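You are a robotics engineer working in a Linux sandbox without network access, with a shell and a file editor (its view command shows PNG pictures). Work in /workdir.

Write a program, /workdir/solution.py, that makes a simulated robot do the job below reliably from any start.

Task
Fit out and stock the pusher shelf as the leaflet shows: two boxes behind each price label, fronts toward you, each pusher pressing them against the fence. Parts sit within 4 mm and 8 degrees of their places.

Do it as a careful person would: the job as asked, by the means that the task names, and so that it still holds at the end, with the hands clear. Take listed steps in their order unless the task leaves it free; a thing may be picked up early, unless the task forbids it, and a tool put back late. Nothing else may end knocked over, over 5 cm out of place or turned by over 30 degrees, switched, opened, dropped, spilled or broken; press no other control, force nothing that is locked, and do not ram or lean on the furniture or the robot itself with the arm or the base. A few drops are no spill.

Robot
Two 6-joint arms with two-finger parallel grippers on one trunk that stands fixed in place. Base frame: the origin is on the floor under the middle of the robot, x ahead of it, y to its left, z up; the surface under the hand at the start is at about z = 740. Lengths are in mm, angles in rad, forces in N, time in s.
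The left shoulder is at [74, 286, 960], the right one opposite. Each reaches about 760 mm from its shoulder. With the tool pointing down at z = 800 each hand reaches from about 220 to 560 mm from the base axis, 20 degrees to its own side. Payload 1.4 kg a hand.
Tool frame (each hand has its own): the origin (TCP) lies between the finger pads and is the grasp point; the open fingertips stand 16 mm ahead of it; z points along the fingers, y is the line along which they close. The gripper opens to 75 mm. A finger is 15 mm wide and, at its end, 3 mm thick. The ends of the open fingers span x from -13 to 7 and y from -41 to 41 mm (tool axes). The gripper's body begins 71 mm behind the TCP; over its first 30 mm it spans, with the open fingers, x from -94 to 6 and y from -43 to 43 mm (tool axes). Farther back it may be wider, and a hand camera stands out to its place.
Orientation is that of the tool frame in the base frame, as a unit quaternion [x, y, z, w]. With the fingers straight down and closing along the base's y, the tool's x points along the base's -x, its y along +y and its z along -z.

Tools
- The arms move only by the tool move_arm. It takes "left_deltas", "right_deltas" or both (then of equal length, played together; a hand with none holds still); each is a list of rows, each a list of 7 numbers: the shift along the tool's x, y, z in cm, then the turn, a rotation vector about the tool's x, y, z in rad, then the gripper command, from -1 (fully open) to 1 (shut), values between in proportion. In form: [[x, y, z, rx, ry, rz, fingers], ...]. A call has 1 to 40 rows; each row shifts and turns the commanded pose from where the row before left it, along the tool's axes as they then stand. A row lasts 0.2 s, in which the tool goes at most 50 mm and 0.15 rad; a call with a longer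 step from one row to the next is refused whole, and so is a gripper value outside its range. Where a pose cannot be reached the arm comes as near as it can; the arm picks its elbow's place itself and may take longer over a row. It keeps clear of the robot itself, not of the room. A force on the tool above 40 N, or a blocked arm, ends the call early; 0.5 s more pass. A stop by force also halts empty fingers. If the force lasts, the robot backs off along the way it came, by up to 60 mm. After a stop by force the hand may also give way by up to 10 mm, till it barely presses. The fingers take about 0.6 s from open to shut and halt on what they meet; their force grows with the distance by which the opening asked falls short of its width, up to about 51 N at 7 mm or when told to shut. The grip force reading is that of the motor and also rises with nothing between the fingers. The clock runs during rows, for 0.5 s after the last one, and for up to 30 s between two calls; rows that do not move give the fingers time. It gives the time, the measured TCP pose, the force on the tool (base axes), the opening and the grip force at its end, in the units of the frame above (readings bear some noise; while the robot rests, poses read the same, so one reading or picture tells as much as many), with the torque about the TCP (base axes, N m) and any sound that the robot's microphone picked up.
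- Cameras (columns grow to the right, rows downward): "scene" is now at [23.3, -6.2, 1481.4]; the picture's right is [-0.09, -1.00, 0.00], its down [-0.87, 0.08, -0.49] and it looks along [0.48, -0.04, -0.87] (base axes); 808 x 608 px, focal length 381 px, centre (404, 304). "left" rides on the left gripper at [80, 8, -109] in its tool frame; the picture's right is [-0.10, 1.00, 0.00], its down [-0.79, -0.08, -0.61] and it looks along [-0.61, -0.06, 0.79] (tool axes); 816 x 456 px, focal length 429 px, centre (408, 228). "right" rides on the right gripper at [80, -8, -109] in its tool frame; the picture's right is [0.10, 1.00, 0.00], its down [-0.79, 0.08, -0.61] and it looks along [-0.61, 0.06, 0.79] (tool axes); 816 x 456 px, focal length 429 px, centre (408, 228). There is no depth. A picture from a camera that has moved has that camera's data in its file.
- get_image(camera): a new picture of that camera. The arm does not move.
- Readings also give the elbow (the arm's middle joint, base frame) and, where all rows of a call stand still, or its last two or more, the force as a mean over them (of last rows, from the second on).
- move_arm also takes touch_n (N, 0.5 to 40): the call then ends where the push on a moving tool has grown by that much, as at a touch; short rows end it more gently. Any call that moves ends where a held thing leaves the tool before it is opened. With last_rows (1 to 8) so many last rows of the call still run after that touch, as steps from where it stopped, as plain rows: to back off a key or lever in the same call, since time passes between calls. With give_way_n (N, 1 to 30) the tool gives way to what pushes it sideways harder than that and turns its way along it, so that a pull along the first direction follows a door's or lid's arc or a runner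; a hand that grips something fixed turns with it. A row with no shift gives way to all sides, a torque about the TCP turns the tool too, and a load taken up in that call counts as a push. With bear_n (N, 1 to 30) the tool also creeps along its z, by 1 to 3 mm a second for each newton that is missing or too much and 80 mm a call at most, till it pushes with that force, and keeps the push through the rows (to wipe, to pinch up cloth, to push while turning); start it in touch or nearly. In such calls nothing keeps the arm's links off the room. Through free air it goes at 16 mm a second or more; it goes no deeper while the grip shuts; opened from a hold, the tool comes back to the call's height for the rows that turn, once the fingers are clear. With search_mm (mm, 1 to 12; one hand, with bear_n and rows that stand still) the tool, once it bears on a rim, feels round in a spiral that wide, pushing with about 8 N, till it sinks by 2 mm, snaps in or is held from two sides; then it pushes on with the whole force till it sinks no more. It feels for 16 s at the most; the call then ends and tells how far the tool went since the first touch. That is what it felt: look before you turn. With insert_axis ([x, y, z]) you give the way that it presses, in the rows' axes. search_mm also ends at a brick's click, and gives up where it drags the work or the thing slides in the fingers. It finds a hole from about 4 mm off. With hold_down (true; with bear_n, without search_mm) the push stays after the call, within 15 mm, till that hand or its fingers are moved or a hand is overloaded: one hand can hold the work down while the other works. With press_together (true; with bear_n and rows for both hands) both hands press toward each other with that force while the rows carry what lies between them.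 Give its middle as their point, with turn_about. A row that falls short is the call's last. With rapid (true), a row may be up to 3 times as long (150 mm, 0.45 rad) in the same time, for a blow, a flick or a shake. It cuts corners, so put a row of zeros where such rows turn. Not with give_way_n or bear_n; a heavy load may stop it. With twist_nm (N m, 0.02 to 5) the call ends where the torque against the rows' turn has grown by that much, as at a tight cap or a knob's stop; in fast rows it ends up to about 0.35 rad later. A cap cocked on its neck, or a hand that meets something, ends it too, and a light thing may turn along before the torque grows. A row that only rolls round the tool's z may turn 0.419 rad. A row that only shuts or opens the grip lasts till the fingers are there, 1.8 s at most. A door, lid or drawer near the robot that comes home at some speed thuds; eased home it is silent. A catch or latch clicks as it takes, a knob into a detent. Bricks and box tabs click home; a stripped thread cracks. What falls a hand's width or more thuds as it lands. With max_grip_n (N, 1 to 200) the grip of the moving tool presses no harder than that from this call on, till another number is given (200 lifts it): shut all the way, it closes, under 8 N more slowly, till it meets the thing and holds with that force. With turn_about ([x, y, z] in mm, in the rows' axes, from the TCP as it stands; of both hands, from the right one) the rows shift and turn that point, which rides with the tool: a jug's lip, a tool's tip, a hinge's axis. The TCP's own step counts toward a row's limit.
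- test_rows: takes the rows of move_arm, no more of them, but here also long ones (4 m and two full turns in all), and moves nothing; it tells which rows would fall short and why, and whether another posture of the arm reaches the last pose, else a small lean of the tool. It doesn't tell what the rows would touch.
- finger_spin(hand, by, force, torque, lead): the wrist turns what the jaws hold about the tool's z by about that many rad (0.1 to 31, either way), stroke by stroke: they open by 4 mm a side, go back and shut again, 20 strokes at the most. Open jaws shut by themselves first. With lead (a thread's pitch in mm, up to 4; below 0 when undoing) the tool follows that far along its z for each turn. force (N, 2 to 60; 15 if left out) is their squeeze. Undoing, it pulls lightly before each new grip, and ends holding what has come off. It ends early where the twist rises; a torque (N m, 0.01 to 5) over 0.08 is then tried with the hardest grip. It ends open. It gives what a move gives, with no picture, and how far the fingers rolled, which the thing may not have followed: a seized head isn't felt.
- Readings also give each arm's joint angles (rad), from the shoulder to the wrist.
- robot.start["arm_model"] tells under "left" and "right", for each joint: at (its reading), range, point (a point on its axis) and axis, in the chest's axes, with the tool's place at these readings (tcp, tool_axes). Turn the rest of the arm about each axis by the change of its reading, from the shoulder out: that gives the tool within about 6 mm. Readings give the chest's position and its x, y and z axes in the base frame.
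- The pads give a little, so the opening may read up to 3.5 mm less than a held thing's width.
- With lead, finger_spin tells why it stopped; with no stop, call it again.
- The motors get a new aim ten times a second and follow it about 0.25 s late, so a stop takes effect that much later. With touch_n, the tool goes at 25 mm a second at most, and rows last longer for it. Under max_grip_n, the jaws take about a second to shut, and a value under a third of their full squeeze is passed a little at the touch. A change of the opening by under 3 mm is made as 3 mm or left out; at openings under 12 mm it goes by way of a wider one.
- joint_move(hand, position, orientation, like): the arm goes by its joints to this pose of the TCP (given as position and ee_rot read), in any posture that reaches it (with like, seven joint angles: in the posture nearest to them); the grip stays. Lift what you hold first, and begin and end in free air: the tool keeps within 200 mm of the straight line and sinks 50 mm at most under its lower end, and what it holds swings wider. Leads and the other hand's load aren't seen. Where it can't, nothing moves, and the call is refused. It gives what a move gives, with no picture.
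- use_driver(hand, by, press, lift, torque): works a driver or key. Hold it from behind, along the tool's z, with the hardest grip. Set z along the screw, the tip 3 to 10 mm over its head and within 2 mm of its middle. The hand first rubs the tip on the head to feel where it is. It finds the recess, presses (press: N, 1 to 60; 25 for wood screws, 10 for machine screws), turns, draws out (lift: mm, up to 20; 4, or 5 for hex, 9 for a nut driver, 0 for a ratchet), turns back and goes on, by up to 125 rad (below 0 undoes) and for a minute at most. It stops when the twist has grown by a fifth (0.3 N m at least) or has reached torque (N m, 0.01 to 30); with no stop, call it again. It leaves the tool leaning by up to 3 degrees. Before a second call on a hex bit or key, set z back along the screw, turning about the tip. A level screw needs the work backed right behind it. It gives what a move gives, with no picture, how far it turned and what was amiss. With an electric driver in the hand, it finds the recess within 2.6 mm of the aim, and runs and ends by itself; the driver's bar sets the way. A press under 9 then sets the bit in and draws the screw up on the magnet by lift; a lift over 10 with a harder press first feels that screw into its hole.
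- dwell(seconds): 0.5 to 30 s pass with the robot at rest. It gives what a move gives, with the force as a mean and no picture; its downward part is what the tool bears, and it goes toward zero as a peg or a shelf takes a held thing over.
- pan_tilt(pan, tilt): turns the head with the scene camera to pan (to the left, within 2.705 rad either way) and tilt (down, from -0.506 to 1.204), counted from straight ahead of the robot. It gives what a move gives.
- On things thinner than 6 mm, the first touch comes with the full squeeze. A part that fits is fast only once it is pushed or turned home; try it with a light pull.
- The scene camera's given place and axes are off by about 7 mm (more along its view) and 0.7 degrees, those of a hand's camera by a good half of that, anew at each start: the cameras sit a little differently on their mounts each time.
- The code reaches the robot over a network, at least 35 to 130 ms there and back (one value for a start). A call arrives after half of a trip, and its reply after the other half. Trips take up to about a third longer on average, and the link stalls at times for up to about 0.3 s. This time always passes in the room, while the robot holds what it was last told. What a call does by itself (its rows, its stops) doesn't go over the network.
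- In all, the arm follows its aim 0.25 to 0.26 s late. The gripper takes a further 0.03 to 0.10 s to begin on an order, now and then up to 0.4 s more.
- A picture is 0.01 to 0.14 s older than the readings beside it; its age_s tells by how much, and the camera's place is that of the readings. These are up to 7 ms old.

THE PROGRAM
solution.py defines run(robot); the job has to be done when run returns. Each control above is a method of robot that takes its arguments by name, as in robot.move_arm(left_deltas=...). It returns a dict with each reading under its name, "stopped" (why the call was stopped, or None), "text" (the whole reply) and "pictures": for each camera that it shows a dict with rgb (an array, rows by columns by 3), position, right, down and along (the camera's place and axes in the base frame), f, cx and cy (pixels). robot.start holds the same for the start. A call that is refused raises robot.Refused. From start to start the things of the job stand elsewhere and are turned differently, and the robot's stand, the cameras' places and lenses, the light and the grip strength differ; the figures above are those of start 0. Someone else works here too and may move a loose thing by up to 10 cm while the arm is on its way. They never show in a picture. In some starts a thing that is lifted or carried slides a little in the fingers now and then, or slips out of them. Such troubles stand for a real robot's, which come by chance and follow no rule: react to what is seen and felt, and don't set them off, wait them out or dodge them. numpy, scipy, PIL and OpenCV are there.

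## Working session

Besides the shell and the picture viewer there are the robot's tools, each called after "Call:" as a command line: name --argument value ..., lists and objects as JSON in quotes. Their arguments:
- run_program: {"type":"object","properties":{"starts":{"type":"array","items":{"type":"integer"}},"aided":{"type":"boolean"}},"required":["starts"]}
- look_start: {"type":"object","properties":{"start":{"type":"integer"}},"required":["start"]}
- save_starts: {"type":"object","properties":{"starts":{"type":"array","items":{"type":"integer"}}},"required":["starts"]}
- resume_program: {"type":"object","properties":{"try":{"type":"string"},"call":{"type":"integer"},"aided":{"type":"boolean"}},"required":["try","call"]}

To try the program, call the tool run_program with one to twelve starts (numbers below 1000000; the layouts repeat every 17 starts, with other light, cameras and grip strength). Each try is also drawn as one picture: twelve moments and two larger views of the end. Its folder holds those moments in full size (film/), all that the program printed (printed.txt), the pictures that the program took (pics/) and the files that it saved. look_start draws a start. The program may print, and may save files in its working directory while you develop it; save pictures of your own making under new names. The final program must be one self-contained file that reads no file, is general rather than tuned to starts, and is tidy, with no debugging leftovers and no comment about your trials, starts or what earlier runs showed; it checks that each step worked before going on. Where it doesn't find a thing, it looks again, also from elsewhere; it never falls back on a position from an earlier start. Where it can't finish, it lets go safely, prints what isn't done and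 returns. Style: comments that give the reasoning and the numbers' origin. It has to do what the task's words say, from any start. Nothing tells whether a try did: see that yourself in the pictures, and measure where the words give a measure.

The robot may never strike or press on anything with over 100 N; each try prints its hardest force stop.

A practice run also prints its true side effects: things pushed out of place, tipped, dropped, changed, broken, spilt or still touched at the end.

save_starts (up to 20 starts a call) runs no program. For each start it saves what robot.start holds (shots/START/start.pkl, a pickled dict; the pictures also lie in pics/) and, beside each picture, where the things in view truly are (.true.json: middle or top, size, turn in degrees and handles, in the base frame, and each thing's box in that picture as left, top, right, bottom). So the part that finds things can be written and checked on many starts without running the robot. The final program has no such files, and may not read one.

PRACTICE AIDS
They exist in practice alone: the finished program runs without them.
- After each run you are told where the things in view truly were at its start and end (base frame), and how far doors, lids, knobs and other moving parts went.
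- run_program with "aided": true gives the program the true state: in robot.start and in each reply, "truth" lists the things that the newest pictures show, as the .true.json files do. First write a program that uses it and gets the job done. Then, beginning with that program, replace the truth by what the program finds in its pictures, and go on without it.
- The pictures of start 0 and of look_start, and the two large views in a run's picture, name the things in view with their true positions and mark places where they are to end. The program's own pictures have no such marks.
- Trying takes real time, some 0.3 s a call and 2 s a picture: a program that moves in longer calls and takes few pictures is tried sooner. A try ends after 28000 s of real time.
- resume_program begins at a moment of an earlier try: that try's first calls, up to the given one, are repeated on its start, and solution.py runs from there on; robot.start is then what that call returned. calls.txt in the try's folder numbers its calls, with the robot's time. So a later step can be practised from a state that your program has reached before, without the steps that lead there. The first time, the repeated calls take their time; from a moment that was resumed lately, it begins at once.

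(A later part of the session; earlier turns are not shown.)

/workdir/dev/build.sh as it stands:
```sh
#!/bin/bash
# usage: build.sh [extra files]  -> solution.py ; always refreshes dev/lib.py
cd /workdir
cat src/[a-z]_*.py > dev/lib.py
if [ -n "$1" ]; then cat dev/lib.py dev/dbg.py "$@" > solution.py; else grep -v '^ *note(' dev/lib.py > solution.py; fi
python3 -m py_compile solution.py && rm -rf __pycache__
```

Call:
run_program --starts '[154,155,156,157,158,159,160,161,162,163,164,165]'

```text
start 154: the program ran to its end; ended at 1293 s after 878 calls; force stops 0; side effects: none; picture: runs/045_start154/film.png
truly, at the start (base frame, mm): shelf divider middle [525.0, -135.0, 773.0], turned -105.0 degrees; shelf divider middle [586.0, -219.0, 773.0], turned -88.0 degrees; shelf divider middle [408.0, -242.0, 773.0], turned -68.0 degrees; shelf divider middle [585.0, -344.0, 773.0], turned -90.0 degrees; front fence middle [392.0, 151.0, 763.0], turned -87.0 degrees; rose soap box middle [369.0, 401.0, 781.0], turned -62.0 degrees; rose soap box middle [562.0, 401.0, 781.0], turned -89.0 degrees; tea soap box middle [470.0, 364.0, 781.0], turned -80.0 degrees; tea soap box middle [662.0, 416.0, 781.0], turned -60.0 degrees; plaster box middle [446.0, 546.0, 785.0], turned -114.0 degrees; plaster box middle [567.0, 565.0, 785.0], turned -87.0 degrees; price strip middle [334.0, 14.0, 755.0], turned 87.0 degrees; left pusher middle [506.0, 200.0, 788.0], slid to -0.0 (shut 0.0, open 135.0); right pusher middle [506.0, -26.0, 788.0], slid to -0.0 (shut 0.0, open 135.0); middle pusher middle [506.0, 74.0, 788.0], slid to -0.0 (shut 0.0, open 135.0)
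truly, at the end (base frame, mm): shelf divider middle [580.0, 263.0, 783.0], turned -90.0 degrees; shelf divider middle [579.0, -64.0, 783.0], turned -90.0 degrees; shelf divider middle [580.0, 137.0, 783.0], turned 90.0 degrees; shelf divider middle [580.0, 11.0, 783.0], turned -90.0 degrees; front fence middle [486.0, 99.0, 773.0], turned 90.0 degrees; rose soap box middle [510.0, 203.0, 803.0], turned -90.0 degrees; rose soap box middle [552.0, 198.0, 803.0], turned -90.0 degrees; tea soap box middle [509.0, 75.0, 803.0], turned -90.0 degrees; tea soap box middle [552.0, 75.0, 803.0], turned -90.0 degrees; plaster box middle [508.0, -29.0, 807.0], turned -90.0 degrees; plaster box middle [548.0, -24.0, 807.0], turned -90.0 degrees; price strip middle [465.0, 99.0, 765.0], turned -90.0 degrees
truly, parts that move: left pusher slides from 0 (shut) to 135 (open) mm: -0 at the start, -0 to 134.9 on the way, 76.5 at the end; right pusher slides from 0 (shut) to 135 (open) mm: -0 at the start, -0 to 135 on the way, 72.4 at the end; middle pusher slides from 0 (shut) to 135 (open) mm: -0 at the start, -0 to 135 on the way, 76.5 at the end
back rose box: the fingers met something
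The shelf is fitted out and stocked.

start 155: the program ran to its end; ended at 1239 s after 876 calls; force stops 0; side effects: none; picture: runs/045_start155/film.png
truly, at the start (base frame, mm): shelf divider middle [433.0, -164.0, 773.0], turned -87.0 degrees; shelf divider middle [300.0, -256.0, 773.0], turned -102.0 degrees; shelf divider middle [502.0, -287.0, 773.0], turned -92.0 degrees; shelf divider middle [508.0, -402.0, 773.0], turned -114.0 degrees; front fence middle [296.0, 124.0, 763.0], turned -87.0 degrees; rose soap box middle [269.0, 379.0, 781.0], turned -89.0 degrees; rose soap box middle [441.0, 330.0, 781.0], turned -83.0 degrees; tea soap box middle [359.0, 316.0, 781.0], turned -88.0 degrees; tea soap box middle [553.0, 352.0, 781.0], turned -92.0 degrees; plaster box middle [362.0, 482.0, 785.0], turned -91.0 degrees; plaster box middle [485.0, 474.0, 785.0], turned -94.0 degrees; price strip middle [235.0, -26.0, 755.0], turned -89.0 degrees; left pusher middle [406.0, 150.0, 788.0], slid to -0.0 (shut 0.0, open 135.0); right pusher middle [406.0, -76.0, 788.0], slid to -0.0 (shut 0.0, open 135.0); middle pusher middle [406.0, 24.0, 788.0], slid to -0.0 (shut 0.0, open 135.0)
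truly, at the end (base frame, mm): shelf divider middle [480.0, 213.0, 783.0], turned -90.0 degrees; shelf divider middle [479.0, -113.0, 783.0], turned -90.0 degrees; shelf divider middle [479.0, -39.0, 783.0], turned -90.0 degrees; shelf divider middle [480.0, 87.0, 783.0], turned -90.0 degrees; front fence middle [386.0, 49.0, 773.0], turned -90.0 degrees; rose soap box middle [452.0, 149.0, 803.0], turned -90.0 degrees; rose soap box middle [410.0, 150.0, 803.0], turned -90.0 degrees; tea soap box middle [409.0, 22.0, 803.0], turned -90.0 degrees; tea soap box middle [452.0, 26.0, 803.0], turned -90.0 degrees; plaster box middle [408.0, -77.0, 807.0], turned -90.0 degrees; plaster box middle [448.0, -77.0, 807.0], turned -90.0 degrees; price strip middle [365.0, 50.0, 765.0], turned -90.0 degrees
truly, parts that move: left pusher slides from 0 (shut) to 135 (open) mm: -0 at the start, -0 to 135 on the way, 76.5 at the end; right pusher slides from 0 (shut) to 135 (open) mm: -0 at the start, -0 to 135 on the way, 72.4 at the end; middle pusher slides from 0 (shut) to 135 (open) mm: -0 at the start, -0 to 135 on the way, 76.5 at the end
back tea box: the tea is not where it was
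back tea box: the fingers met something
back tea box: the fingers met something
The shelf is fitted out and stocked.

start 156: the program ran to its end; ended at 1593 s after 1086 calls; force stops 0; side effects: none; picture: runs/045_start156/film.png
truly, at the start (base frame, mm): shelf divider middle [545.0, -296.0, 773.0], turned -85.0 degrees; shelf divider middle [365.0, -318.0, 773.0], turned -98.0 degrees; shelf divider middle [412.0, -394.0, 773.0], turned -86.0 degrees; shelf divider middle [379.0, -481.0, 773.0], turned -80.0 degrees; front fence middle [351.0, -8.0, 763.0], turned -89.0 degrees; rose soap box middle [329.0, 241.0, 781.0], turned -94.0 degrees; rose soap box middle [525.0, 220.0, 781.0], turned -95.0 degrees; tea soap box middle [418.0, 240.0, 781.0], turned -114.0 degrees; tea soap box middle [657.0, 222.0, 781.0], turned -121.0 degrees; plaster box middle [411.0, 422.0, 785.0], turned -75.0 degrees; plaster box middle [530.0, 347.0, 785.0], turned 21.0 degrees; price strip middle [268.0, 162.0, 755.0], turned 90.0 degrees; right pusher middle [456.0, -176.0, 788.0], slid to -0.0 (shut 0.0, open 135.0); middle pusher middle [456.0, -76.0, 788.0], slid to -0.0 (shut 0.0, open 135.0); left pusher middle [456.0, 50.0, 788.0], slid to -0.0 (shut 0.0, open 135.0)
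truly, at the end (base frame, mm): shelf divider middle [530.0, -13.0, 783.0], turned -90.0 degrees; shelf divider middle [530.0, -213.0, 783.0], turned -90.0 degrees; shelf divider middle [530.0, -139.0, 783.0], turned -90.0 degrees; shelf divider middle [530.0, 113.0, 783.0], turned -90.0 degrees; front fence middle [436.0, -50.0, 773.0], turned -90.0 degrees; rose soap box middle [459.0, 47.0, 803.0], turned -90.0 degrees; rose soap box middle [502.0, 50.0, 803.0], turned -90.0 degrees; tea soap box middle [459.0, -75.0, 803.0], turned -90.0 degrees; tea soap box middle [501.0, -76.0, 803.0], turned -90.0 degrees; plaster box middle [458.0, -176.0, 807.0], turned -90.0 degrees; plaster box middle [498.0, -174.0, 807.0], turned -90.0 degrees; price strip middle [415.0, -50.0, 765.0], turned -90.0 degrees
truly, parts that move: right pusher slides from 0 (shut) to 135 (open) mm: -0 at the start, -0 to 134.5 on the way, 72.4 at the end; middle pusher slides from 0 (shut) to 135 (open) mm: -0 at the start, -0 to 135 on the way, 76.5 at the end; left pusher slides from 0 (shut) to 135 (open) mm: -0 at the start, -0 to 134.9 on the way, 76.5 at the end
divider 1: the fingers met something
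back tea box: the tea is not where it was
The shelf is fitted out and stocked.

start 157: the program ran to its end; ended at 1402 s after 958 calls; force stops 0; side effects: none; picture: runs/045_start157/film.png
truly, at the start (base frame, mm): shelf divider middle [497.0, -237.0, 773.0], turned -86.0 degrees; shelf divider middle [379.0, -295.0, 773.0], turned -85.0 degrees; shelf divider middle [375.0, -359.0, 773.0], turned -76.0 degrees; shelf divider middle [570.0, -402.0, 773.0], turned -102.0 degrees; front fence middle [356.0, -29.0, 763.0], turned -86.0 degrees; rose soap box middle [310.0, 300.0, 781.0], turned -89.0 degrees; rose soap box middle [507.0, 259.0, 781.0], turned -97.0 degrees; tea soap box middle [429.0, 261.0, 781.0], turned -77.0 degrees; tea soap box middle [601.0, 355.0, 781.0], turned -77.0 degrees; plaster box middle [436.0, 406.0, 785.0], turned -96.0 degrees; plaster box middle [518.0, 384.0, 785.0], turned -62.0 degrees; price strip middle [288.0, 6.0, 755.0], turned -94.0 degrees; right pusher middle [456.0, -126.0, 788.0], slid to -0.0 (shut 0.0, open 135.0); left pusher middle [456.0, 100.0, 788.0], slid to -0.0 (shut 0.0, open 135.0); middle pusher middle [456.0, -26.0, 788.0], slid to -0.0 (shut 0.0, open 135.0)
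truly, at the end (base frame, mm): shelf divider middle [530.0, -90.0, 783.0], turned -90.0 degrees; shelf divider middle [530.0, -163.0, 783.0], turned -90.0 degrees; shelf divider middle [530.0, 163.0, 783.0], turned 90.0 degrees; shelf divider middle [530.0, 37.0, 783.0], turned -90.0 degrees; front fence middle [436.0, -1.0, 773.0], turned -90.0 degrees; rose soap box middle [502.0, 101.0, 803.0], turned -90.0 degrees; rose soap box middle [459.0, 99.0, 803.0], turned -90.0 degrees; tea soap box middle [459.0, -27.0, 803.0], turned -90.0 degrees; tea soap box middle [501.0, -29.0, 803.0], turned -90.0 degrees; plaster box middle [498.0, -126.0, 807.0], turned -90.0 degrees; plaster box middle [458.0, -127.0, 807.0], turned -90.0 degrees; price strip middle [415.0, 0.0, 765.0], turned -90.0 degrees
truly, parts that move: right pusher slides from 0 (shut) to 135 (open) mm: -0 at the start, -0 to 135 on the way, 72.4 at the end; left pusher slides from 0 (shut) to 135 (open) mm: -0 at the start, -0 to 134.9 on the way, 76.5 at the end; middle pusher slides from 0 (shut) to 135 (open) mm: -0 at the start, -0 to 134.9 on the way, 76.5 at the end
fence: the fence did not go down
back rose box: the way leads out of reach
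The shelf is fitted out and stocked.

start 158: the program ran to its end; ended at 1348 s after 891 calls; force stops 0; side effects: none; picture: runs/045_start158/film.png
truly, at the start (base frame, mm): shelf divider middle [566.0, -184.0, 773.0], turned -104.0 degrees; shelf divider middle [432.0, -254.0, 773.0], turned -97.0 degrees; shelf divider middle [526.0, -300.0, 773.0], turned -90.0 degrees; shelf divider middle [605.0, -410.0, 773.0], turned -96.0 degrees; front fence middle [384.0, -28.0, 763.0], turned -90.0 degrees; rose soap box middle [367.0, 363.0, 781.0], turned -85.0 degrees; rose soap box middle [559.0, 319.0, 781.0], turned 91.0 degrees; tea soap box middle [448.0, 318.0, 781.0], turned -93.0 degrees; tea soap box middle [670.0, 322.0, 781.0], turned -82.0 degrees; plaster box middle [437.0, 506.0, 785.0], turned -78.0 degrees; plaster box middle [631.0, 444.0, 785.0], turned -91.0 degrees; price strip middle [323.0, 117.0, 755.0], turned 84.0 degrees; right pusher middle [506.0, -76.0, 788.0], slid to -0.0 (shut 0.0, open 135.0); middle pusher middle [506.0, 24.0, 788.0], slid to -0.0 (shut 0.0, open 135.0); left pusher middle [506.0, 150.0, 788.0], slid to -0.0 (shut 0.0, open 135.0)
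truly, at the end (base frame, mm): shelf divider middle [580.0, -114.0, 783.0], turned -90.0 degrees; shelf divider middle [580.0, 213.0, 783.0], turned 90.0 degrees; shelf divider middle [580.0, -39.0, 783.0], turned -90.0 degrees; shelf divider middle [580.0, 87.0, 783.0], turned -90.0 degrees; front fence middle [486.0, 50.0, 773.0], turned -90.0 degrees; rose soap box middle [510.0, 153.0, 803.0], turned -90.0 degrees; rose soap box middle [552.0, 149.0, 803.0], turned -90.0 degrees; tea soap box middle [509.0, 24.0, 803.0], turned -90.0 degrees; tea soap box middle [552.0, 25.0, 803.0], turned -90.0 degrees; plaster box middle [508.0, -77.0, 807.0], turned -90.0 degrees; plaster box middle [548.0, -78.0, 807.0], turned -90.0 degrees; price strip middle [465.0, 49.0, 765.0], turned -90.0 degrees
truly, parts that move: right pusher slides from 0 (shut) to 135 (open) mm: -0 at the start, -0 to 134.9 on the way, 72.4 at the end; middle pusher slides from 0 (shut) to 135 (open) mm: -0 at the start, -0 to 135 on the way, 76.5 at the end; left pusher slides from 0 (shut) to 135 (open) mm: -0 at the start, -0 to 134.9 on the way, 76.5 at the end
The shelf is fitted out and stocked.

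start 159: the program ran to its end; ended at 1374 s after 919 calls; force stops 0; side effects: none; picture: runs/045_start159/film.png
truly, at the start (base frame, mm): shelf divider middle [426.0, -339.0, 773.0], turned -88.0 degrees; shelf divider middle [415.0, -406.0, 773.0], turned -91.0 degrees; shelf divider middle [501.0, -449.0, 773.0], turned -89.0 degrees; shelf divider middle [408.0, -548.0, 773.0], turned -101.0 degrees; front fence middle [371.0, -85.0, 763.0], turned -95.0 degrees; rose soap box middle [356.0, 204.0, 781.0], turned -90.0 degrees; rose soap box middle [491.0, 166.0, 781.0], turned -94.0 degrees; tea soap box middle [428.0, 206.0, 781.0], turned -90.0 degrees; tea soap box middle [596.0, 205.0, 781.0], turned 68.0 degrees; plaster box middle [435.0, 356.0, 785.0], turned -76.0 degrees; plaster box middle [621.0, 337.0, 785.0], turned -100.0 degrees; price strip middle [327.0, -62.0, 755.0], turned -90.0 degrees; right pusher middle [456.0, -226.0, 788.0], slid to -0.0 (shut 0.0, open 135.0); middle pusher middle [456.0, -126.0, 788.0], slid to -0.0 (shut 0.0, open 135.0); left pusher middle [456.0, 0.0, 788.0], slid to -0.0 (shut 0.0, open 135.0)
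truly, at the end (base frame, mm): shelf divider middle [530.0, -263.0, 783.0], turned -90.0 degrees; shelf divider middle [530.0, -189.0, 783.0], turned -90.0 degrees; shelf divider middle [530.0, -63.0, 783.0], turned -90.0 degrees; shelf divider middle [530.0, 63.0, 783.0], turned -90.0 degrees; front fence middle [436.0, -100.0, 773.0], turned -90.0 degrees; rose soap box middle [459.0, 0.0, 803.0], turned -90.0 degrees; rose soap box middle [502.0, 2.0, 803.0], turned -90.0 degrees; tea soap box middle [459.0, -129.0, 803.0], turned -90.0 degrees; tea soap box middle [501.0, -125.0, 803.0], turned -90.0 degrees; plaster box middle [458.0, -225.0, 807.0], turned -90.0 degrees; plaster box middle [498.0, -225.0, 807.0], turned -90.0 degrees; price strip middle [415.0, -100.0, 765.0], turned -90.0 degrees
truly, parts that move: right pusher slides from 0 (shut) to 135 (open) mm: -0 at the start, -0 to 135 on the way, 72.4 at the end; middle pusher slides from 0 (shut) to 135 (open) mm: -0 at the start, -0 to 135 on the way, 76.5 at the end; left pusher slides from 0 (shut) to 135 (open) mm: -0 at the start, -0 to 135 on the way, 76.5 at the end
divider 1: the way leads out of reach
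fence: the fence has slipped out of the fingers
The shelf is fitted out and stocked.

start 160: the program ran to its end; ended at 1301 s after 918 calls; force stops 0; side effects: none; picture: runs/045_start160/film.png
truly, at the start (base frame, mm): shelf divider middle [576.0, -231.0, 773.0], turned -79.0 degrees; shelf divider middle [571.0, -309.0, 773.0], turned -94.0 degrees; shelf divider middle [472.0, -359.0, 773.0], turned -92.0 degrees; shelf divider middle [530.0, -443.0, 773.0], turned -66.0 degrees; front fence middle [426.0, -33.0, 763.0], turned -92.0 degrees; rose soap box middle [359.0, 276.0, 781.0], turned -76.0 degrees; rose soap box middle [536.0, 297.0, 781.0], turned -83.0 degrees; tea soap box middle [445.0, 286.0, 781.0], turned -80.0 degrees; tea soap box middle [709.0, 312.0, 781.0], turned -117.0 degrees; plaster box middle [399.0, 421.0, 785.0], turned -89.0 degrees; plaster box middle [579.0, 429.0, 785.0], turned -95.0 degrees; price strip middle [337.0, -26.0, 755.0], turned 87.0 degrees; right pusher middle [506.0, -126.0, 788.0], slid to -0.0 (shut 0.0, open 135.0); middle pusher middle [506.0, -26.0, 788.0], slid to -0.0 (shut 0.0, open 135.0); left pusher middle [506.0, 100.0, 788.0], slid to -0.0 (shut 0.0, open 135.0)
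truly, at the end (base frame, mm): shelf divider middle [580.0, -163.0, 783.0], turned -90.0 degrees; shelf divider middle [580.0, -90.0, 783.0], turned -90.0 degrees; shelf divider middle [580.0, 163.0, 783.0], turned 90.0 degrees; shelf divider middle [580.0, 37.0, 783.0], turned -90.0 degrees; front fence middle [486.0, 0.0, 773.0], turned -90.0 degrees; rose soap box middle [510.0, 99.0, 803.0], turned -90.0 degrees; rose soap box middle [552.0, 98.0, 803.0], turned -90.0 degrees; tea soap box middle [509.0, -26.0, 803.0], turned -90.0 degrees; tea soap box middle [552.0, -26.0, 803.0], turned -90.0 degrees; plaster box middle [508.0, -127.0, 807.0], turned -90.0 degrees; plaster box middle [548.0, -125.0, 807.0], turned -90.0 degrees; price strip middle [465.0, 0.0, 765.0], turned -90.0 degrees
truly, parts that move: right pusher slides from 0 (shut) to 135 (open) mm: -0 at the start, -0 to 135 on the way, 72.4 at the end; middle pusher slides from 0 (shut) to 135 (open) mm: -0 at the start, -0 to 135 on the way, 76.5 at the end; left pusher slides from 0 (shut) to 135 (open) mm: -0 at the start, -0 to 135 on the way, 76.5 at the end
The shelf is fitted out and stocked.

start 161: the program ran to its end; ended at 1148 s after 779 calls; force stops 0; side effects: none; picture: runs/045_start161/film.png
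truly, at the start (base frame, mm): shelf divider middle [410.0, -288.0, 773.0], turned -76.0 degrees; shelf divider middle [415.0, -355.0, 773.0], turned -83.0 degrees; shelf divider middle [385.0, -421.0, 773.0], turned -95.0 degrees; shelf divider middle [524.0, -506.0, 773.0], turned -95.0 degrees; front fence middle [311.0, -70.0, 763.0], turned -95.0 degrees; rose soap box middle [269.0, 175.0, 781.0], turned 18.0 degrees; rose soap box middle [439.0, 220.0, 781.0], turned -82.0 degrees; tea soap box middle [370.0, 235.0, 781.0], turned -88.0 degrees; tea soap box middle [552.0, 225.0, 781.0], turned 29.0 degrees; plaster box middle [297.0, 292.0, 785.0], turned -67.0 degrees; plaster box middle [531.0, 331.0, 785.0], turned 66.0 degrees; price strip middle [263.0, -75.0, 755.0], turned -92.0 degrees; right pusher middle [406.0, -176.0, 788.0], slid to -0.0 (shut 0.0, open 135.0); left pusher middle [406.0, 50.0, 788.0], slid to -0.0 (shut 0.0, open 135.0); middle pusher middle [406.0, -76.0, 788.0], slid to -0.0 (shut 0.0, open 135.0)
truly, at the end (base frame, mm): shelf divider middle [480.0, -213.0, 783.0], turned -90.0 degrees; shelf divider middle [480.0, -13.0, 783.0], turned -90.0 degrees; shelf divider middle [480.0, -139.0, 783.0], turned -90.0 degrees; shelf divider middle [480.0, 113.0, 783.0], turned -90.0 degrees; front fence middle [386.0, -50.0, 773.0], turned -90.0 degrees; rose soap box middle [410.0, 47.0, 803.0], turned -90.0 degrees; rose soap box middle [452.0, 49.0, 803.0], turned -90.0 degrees; tea soap box middle [451.0, -76.0, 803.0], turned -90.0 degrees; tea soap box middle [409.0, -78.0, 803.0], turned -90.0 degrees; plaster box middle [448.0, -177.0, 807.0], turned -90.0 degrees; plaster box middle [408.0, -177.0, 807.0], turned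 -90.0 degrees; price strip middle [365.0, -50.0, 765.0], turned -90.0 degrees
truly, parts that move: right pusher slides from 0 (shut) to 135 (open) mm: -0 at the start, -0 to 134.9 on the way, 72.4 at the end; left pusher slides from 0 (shut) to 135 (open) mm: -0 at the start, -0 to 135 on the way, 76.5 at the end; middle pusher slides from 0 (shut) to 135 (open) mm: -0 at the start, -0 to 135 on the way, 76.5 at the end
The shelf is fitted out and stocked.

start 162: the program ran to its end; ended at 1254 s after 857 calls; force stops 0; side effects: none; picture: runs/045_start162/film.png
truly, at the start (base frame, mm): shelf divider middle [435.0, -228.0, 773.0], turned -98.0 degrees; shelf divider middle [441.0, -289.0, 773.0], turned -91.0 degrees; shelf divider middle [342.0, -354.0, 773.0], turned -99.0 degrees; shelf divider middle [450.0, -465.0, 773.0], turned -122.0 degrees; front fence middle [316.0, -29.0, 763.0], turned -90.0 degrees; rose soap box middle [271.0, 301.0, 781.0], turned -94.0 degrees; rose soap box middle [443.0, 293.0, 781.0], turned 120.0 degrees; tea soap box middle [346.0, 293.0, 781.0], turned 94.0 degrees; tea soap box middle [600.0, 311.0, 781.0], turned -75.0 degrees; plaster box middle [290.0, 445.0, 785.0], turned -90.0 degrees; plaster box middle [571.0, 448.0, 785.0], turned -55.0 degrees; price strip middle [239.0, -61.0, 755.0], turned 86.0 degrees; right pusher middle [406.0, -126.0, 788.0], slid to -0.0 (shut 0.0, open 135.0); middle pusher middle [406.0, -26.0, 788.0], slid to -0.0 (shut 0.0, open 135.0); left pusher middle [406.0, 100.0, 788.0], slid to -0.0 (shut 0.0, open 135.0)
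truly, at the end (base frame, mm): shelf divider middle [480.0, 163.0, 783.0], turned -90.0 degrees; shelf divider middle [480.0, -89.0, 783.0], turned -90.0 degrees; shelf divider middle [480.0, -163.0, 783.0], turned -90.0 degrees; shelf divider middle [480.0, 37.0, 783.0], turned -90.0 degrees; front fence middle [386.0, 1.0, 773.0], turned -90.0 degrees; rose soap box middle [409.0, 99.0, 803.0], turned -90.0 degrees; rose soap box middle [452.0, 100.0, 803.0], turned -90.0 degrees; tea soap box middle [409.0, -26.0, 803.0], turned -90.0 degrees; tea soap box middle [452.0, -25.0, 803.0], turned -90.0 degrees; plaster box middle [408.0, -126.0, 807.0], turned -90.0 degrees; plaster box middle [448.0, -127.0, 807.0], turned -90.0 degrees; price strip middle [365.0, 0.0, 765.0], turned -90.0 degrees
truly, parts that move: right pusher slides from 0 (shut) to 135 (open) mm: -0 at the start, -0 to 135 on the way, 72.4 at the end; middle pusher slides from 0 (shut) to 135 (open) mm: -0 at the start, -0 to 134.9 on the way, 76.5 at the end; left pusher slides from 0 (shut) to 135 (open) mm: -0 at the start, -0 to 135 on the way, 76.5 at the end
front rose box: the rose is not where it was
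The shelf is fitted out and stocked.

start 163: the program ran to its end; ended at 1268 s after 873 calls; force stops 0; side effects: none; picture: runs/045_start163/film.png
truly, at the start (base frame, mm): shelf divider middle [469.0, -314.0, 773.0], turned -94.0 degrees; shelf divider middle [527.0, -397.0, 773.0], turned -72.0 degrees; shelf divider middle [494.0, -476.0, 773.0], turned -88.0 degrees; shelf divider middle [559.0, -563.0, 773.0], turned -70.0 degrees; front fence middle [406.0, -99.0, 763.0], turned -82.0 degrees; rose soap box middle [378.0, 149.0, 781.0], turned -106.0 degrees; rose soap box middle [552.0, 197.0, 781.0], turned -80.0 degrees; tea soap box middle [469.0, 182.0, 781.0], turned -94.0 degrees; tea soap box middle [651.0, 233.0, 781.0], turned 94.0 degrees; plaster box middle [469.0, 351.0, 785.0], turned 169.0 degrees; plaster box middle [562.0, 340.0, 785.0], turned -98.0 degrees; price strip middle [325.0, -217.0, 755.0], turned 88.0 degrees; right pusher middle [506.0, -226.0, 788.0], slid to -0.0 (shut 0.0, open 135.0); middle pusher middle [506.0, -126.0, 788.0], slid to -0.0 (shut 0.0, open 135.0); left pusher middle [506.0, 0.0, 788.0], slid to -0.0 (shut 0.0, open 135.0)
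truly, at the end (base frame, mm): shelf divider middle [580.0, -189.0, 783.0], turned -90.0 degrees; shelf divider middle [579.0, -263.0, 783.0], turned -90.0 degrees; shelf divider middle [580.0, -63.0, 783.0], turned -90.0 degrees; shelf divider middle [580.0, 63.0, 783.0], turned -90.0 degrees; front fence middle [486.0, -101.0, 773.0], turned -90.0 degrees; rose soap box middle [509.0, 0.0, 803.0], turned -90.0 degrees; rose soap box middle [552.0, 2.0, 803.0], turned -90.0 degrees; tea soap box middle [509.0, -125.0, 803.0], turned -90.0 degrees; tea soap box middle [551.0, -126.0, 803.0], turned -90.0 degrees; plaster box middle [508.0, -226.0, 807.0], turned -90.0 degrees; plaster box middle [548.0, -224.0, 807.0], turned -90.0 degrees; price strip middle [465.0, -100.0, 765.0], turned -90.0 degrees
truly, parts that move: right pusher slides from 0 (shut) to 135 (open) mm: -0 at the start, -0 to 135 on the way, 72.4 at the end; middle pusher slides from 0 (shut) to 135 (open) mm: -0 at the start, -0 to 135 on the way, 76.5 at the end; left pusher slides from 0 (shut) to 135 (open) mm: -0 at the start, -0 to 135 on the way, 76.5 at the end
back tea box: the tea is not where it was
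The shelf is fitted out and stocked.

start 164: the program ran to its end; ended at 1369 s after 944 calls; force stops 0; side effects: none; picture: runs/045_start164/film.png
truly, at the start (base frame, mm): shelf divider middle [460.0, -208.0, 773.0], turned -92.0 degrees; shelf divider middle [495.0, -247.0, 773.0], turned -93.0 degrees; shelf divider middle [451.0, -305.0, 773.0], turned -102.0 degrees; shelf divider middle [505.0, -381.0, 773.0], turned -99.0 degrees; front fence middle [407.0, 22.0, 763.0], turned -85.0 degrees; rose soap box middle [364.0, 312.0, 781.0], turned -105.0 degrees; rose soap box middle [548.0, 319.0, 781.0], turned -96.0 degrees; tea soap box middle [455.0, 322.0, 781.0], turned -75.0 degrees; tea soap box middle [668.0, 318.0, 781.0], turned -13.0 degrees; plaster box middle [365.0, 475.0, 785.0], turned -60.0 degrees; plaster box middle [534.0, 455.0, 785.0], turned -63.0 degrees; price strip middle [332.0, 39.0, 755.0], turned -91.0 degrees; right pusher middle [506.0, -76.0, 788.0], slid to -0.0 (shut 0.0, open 135.0); middle pusher middle [506.0, 24.0, 788.0], slid to -0.0 (shut 0.0, open 135.0); left pusher middle [506.0, 150.0, 788.0], slid to -0.0 (shut 0.0, open 135.0)
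truly, at the end (base frame, mm): shelf divider middle [580.0, -113.0, 783.0], turned -90.0 degrees; shelf divider middle [580.0, 86.0, 783.0], turned 90.0 degrees; shelf divider middle [580.0, 213.0, 783.0], turned 90.0 degrees; shelf divider middle [580.0, -39.0, 783.0], turned -90.0 degrees; front fence middle [486.0, 50.0, 773.0], turned -90.0 degrees; rose soap box middle [552.0, 147.0, 803.0], turned -90.0 degrees; rose soap box middle [509.0, 151.0, 803.0], turned -90.0 degrees; tea soap box middle [509.0, 26.0, 803.0], turned -90.0 degrees; tea soap box middle [552.0, 24.0, 803.0], turned -90.0 degrees; plaster box middle [508.0, -74.0, 807.0], turned -90.0 degrees; plaster box middle [548.0, -76.0, 807.0], turned -90.0 degrees; price strip middle [465.0, 49.0, 765.0], turned -90.0 degrees
truly, parts that move: right pusher slides from 0 (shut) to 135 (open) mm: -0 at the start, -0 to 135 on the way, 72.4 at the end; middle pusher slides from 0 (shut) to 135 (open) mm: -0 at the start, -0 to 135 on the way, 76.5 at the end; left pusher slides from 0 (shut) to 135 (open) mm: -0 at the start, -0 to 134.6 on the way, 76.5 at the end
release the rose pusher: the pusher is still locked
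release the tea pusher: the pusher is still locked
release the tea pusher: the pusher is still locked
The shelf is fitted out and stocked.

start 165: the program ran to its end; ended at 1257 s after 852 calls; force stops 0; side effects: none; picture: runs/045_start165/film.png
truly, at the start (base frame, mm): shelf divider middle [379.0, -240.0, 773.0], turned -78.0 degrees; shelf divider middle [392.0, -305.0, 773.0], turned -83.0 degrees; shelf divider middle [460.0, -363.0, 773.0], turned -88.0 degrees; shelf divider middle [344.0, -434.0, 773.0], turned -76.0 degrees; front fence middle [319.0, 3.0, 763.0], turned -90.0 degrees; rose soap box middle [262.0, 284.0, 781.0], turned -72.0 degrees; rose soap box middle [444.0, 269.0, 781.0], turned -84.0 degrees; tea soap box middle [368.0, 297.0, 781.0], turned -97.0 degrees; tea soap box middle [560.0, 371.0, 781.0], turned 115.0 degrees; plaster box middle [295.0, 451.0, 785.0], turned -110.0 degrees; plaster box middle [394.0, 449.0, 785.0], turned 26.0 degrees; price strip middle [260.0, 17.0, 755.0], turned 79.0 degrees; left pusher middle [406.0, 100.0, 788.0], slid to -0.0 (shut 0.0, open 135.0); right pusher middle [406.0, -126.0, 788.0], slid to -0.0 (shut 0.0, open 135.0); middle pusher middle [406.0, -26.0, 788.0], slid to -0.0 (shut 0.0, open 135.0); leaflet middle [760.0, 63.0, 873.0], turned -71.0 degrees
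truly, at the end (base frame, mm): shelf divider middle [480.0, -163.0, 783.0], turned -90.0 degrees; shelf divider middle [480.0, -89.0, 783.0], turned -90.0 degrees; shelf divider middle [480.0, 37.0, 783.0], turned -90.0 degrees; shelf divider middle [480.0, 163.0, 783.0], turned 90.0 degrees; front fence middle [386.0, 0.0, 773.0], turned -90.0 degrees; rose soap box middle [452.0, 99.0, 803.0], turned -90.0 degrees; rose soap box middle [409.0, 98.0, 803.0], turned -90.0 degrees; tea soap box middle [451.0, -28.0, 803.0], turned -90.0 degrees; tea soap box middle [409.0, -29.0, 803.0], turned -90.0 degrees; plaster box middle [448.0, -125.0, 807.0], turned -90.0 degrees; plaster box middle [408.0, -126.0, 807.0], turned -90.0 degrees; price strip middle [365.0, 0.0, 765.0], turned -90.0 degrees
truly, parts that move: left pusher slides from 0 (shut) to 135 (open) mm: -0 at the start, -0 to 135 on the way, 76.5 at the end; right pusher slides from 0 (shut) to 135 (open) mm: -0 at the start, -0 to 134.9 on the way, 72.4 at the end; middle pusher slides from 0 (shut) to 135 (open) mm: -0 at the start, -0 to 135 on the way, 76.5 at the end
front tea box: the tea is not where it was
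The shelf is fitted out and stocked.
```

```bash
cd /workdir; cmp solution.py bak/solution_r045.py && dev/build.sh dev/log.py; grep -l "fence has slipped\|divider has slipped" runs/*/printed.txt | while read f; do echo $f; grep -v "^real" $f | cut -c1-100 | head -8; done
```

```text
runs/026_start96/printed.txt
divider 1: the divider does not sit right
divider 1: the divider does not sit right
divider 1: the divider does not sit right
divider 1: the divider did not meet the end of its seat
fence: the fence has slipped out of the fingers
front plaster box: the plaster has swung round in the fingers
front plaster box: the plaster has swung round in the fingers
release the tea pusher: the boxes have not moved up to the fence
runs/027_start107/printed.txt
fence: the fence has slipped out of the fingers
price strip: the strip did not find its way in
back tea box: the tea is not where it was
looking round: not found standing on the table: tea
looking round: not found standing on the table: tea
looking round: not found standing on the table: tea
Not done: back tea box, back plaster box, back rose box, release the rose pusher, release the tea pu
runs/044_start145/printed.txt
fence: the fence has slipped out of the fingers
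looking round: not found standing on the table: fence
looking round: not found standing on the table: fence
looking round: not found standing on the table: fence
Not done: fence, price strip, lock the rose pusher, lock the tea pusher, lock the plaster pusher, fr
runs/045_start159/printed.txt
divider 1: the way leads out of reach
fence: the fence has slipped out of the fingers
The shelf is fitted out and stocked.
```

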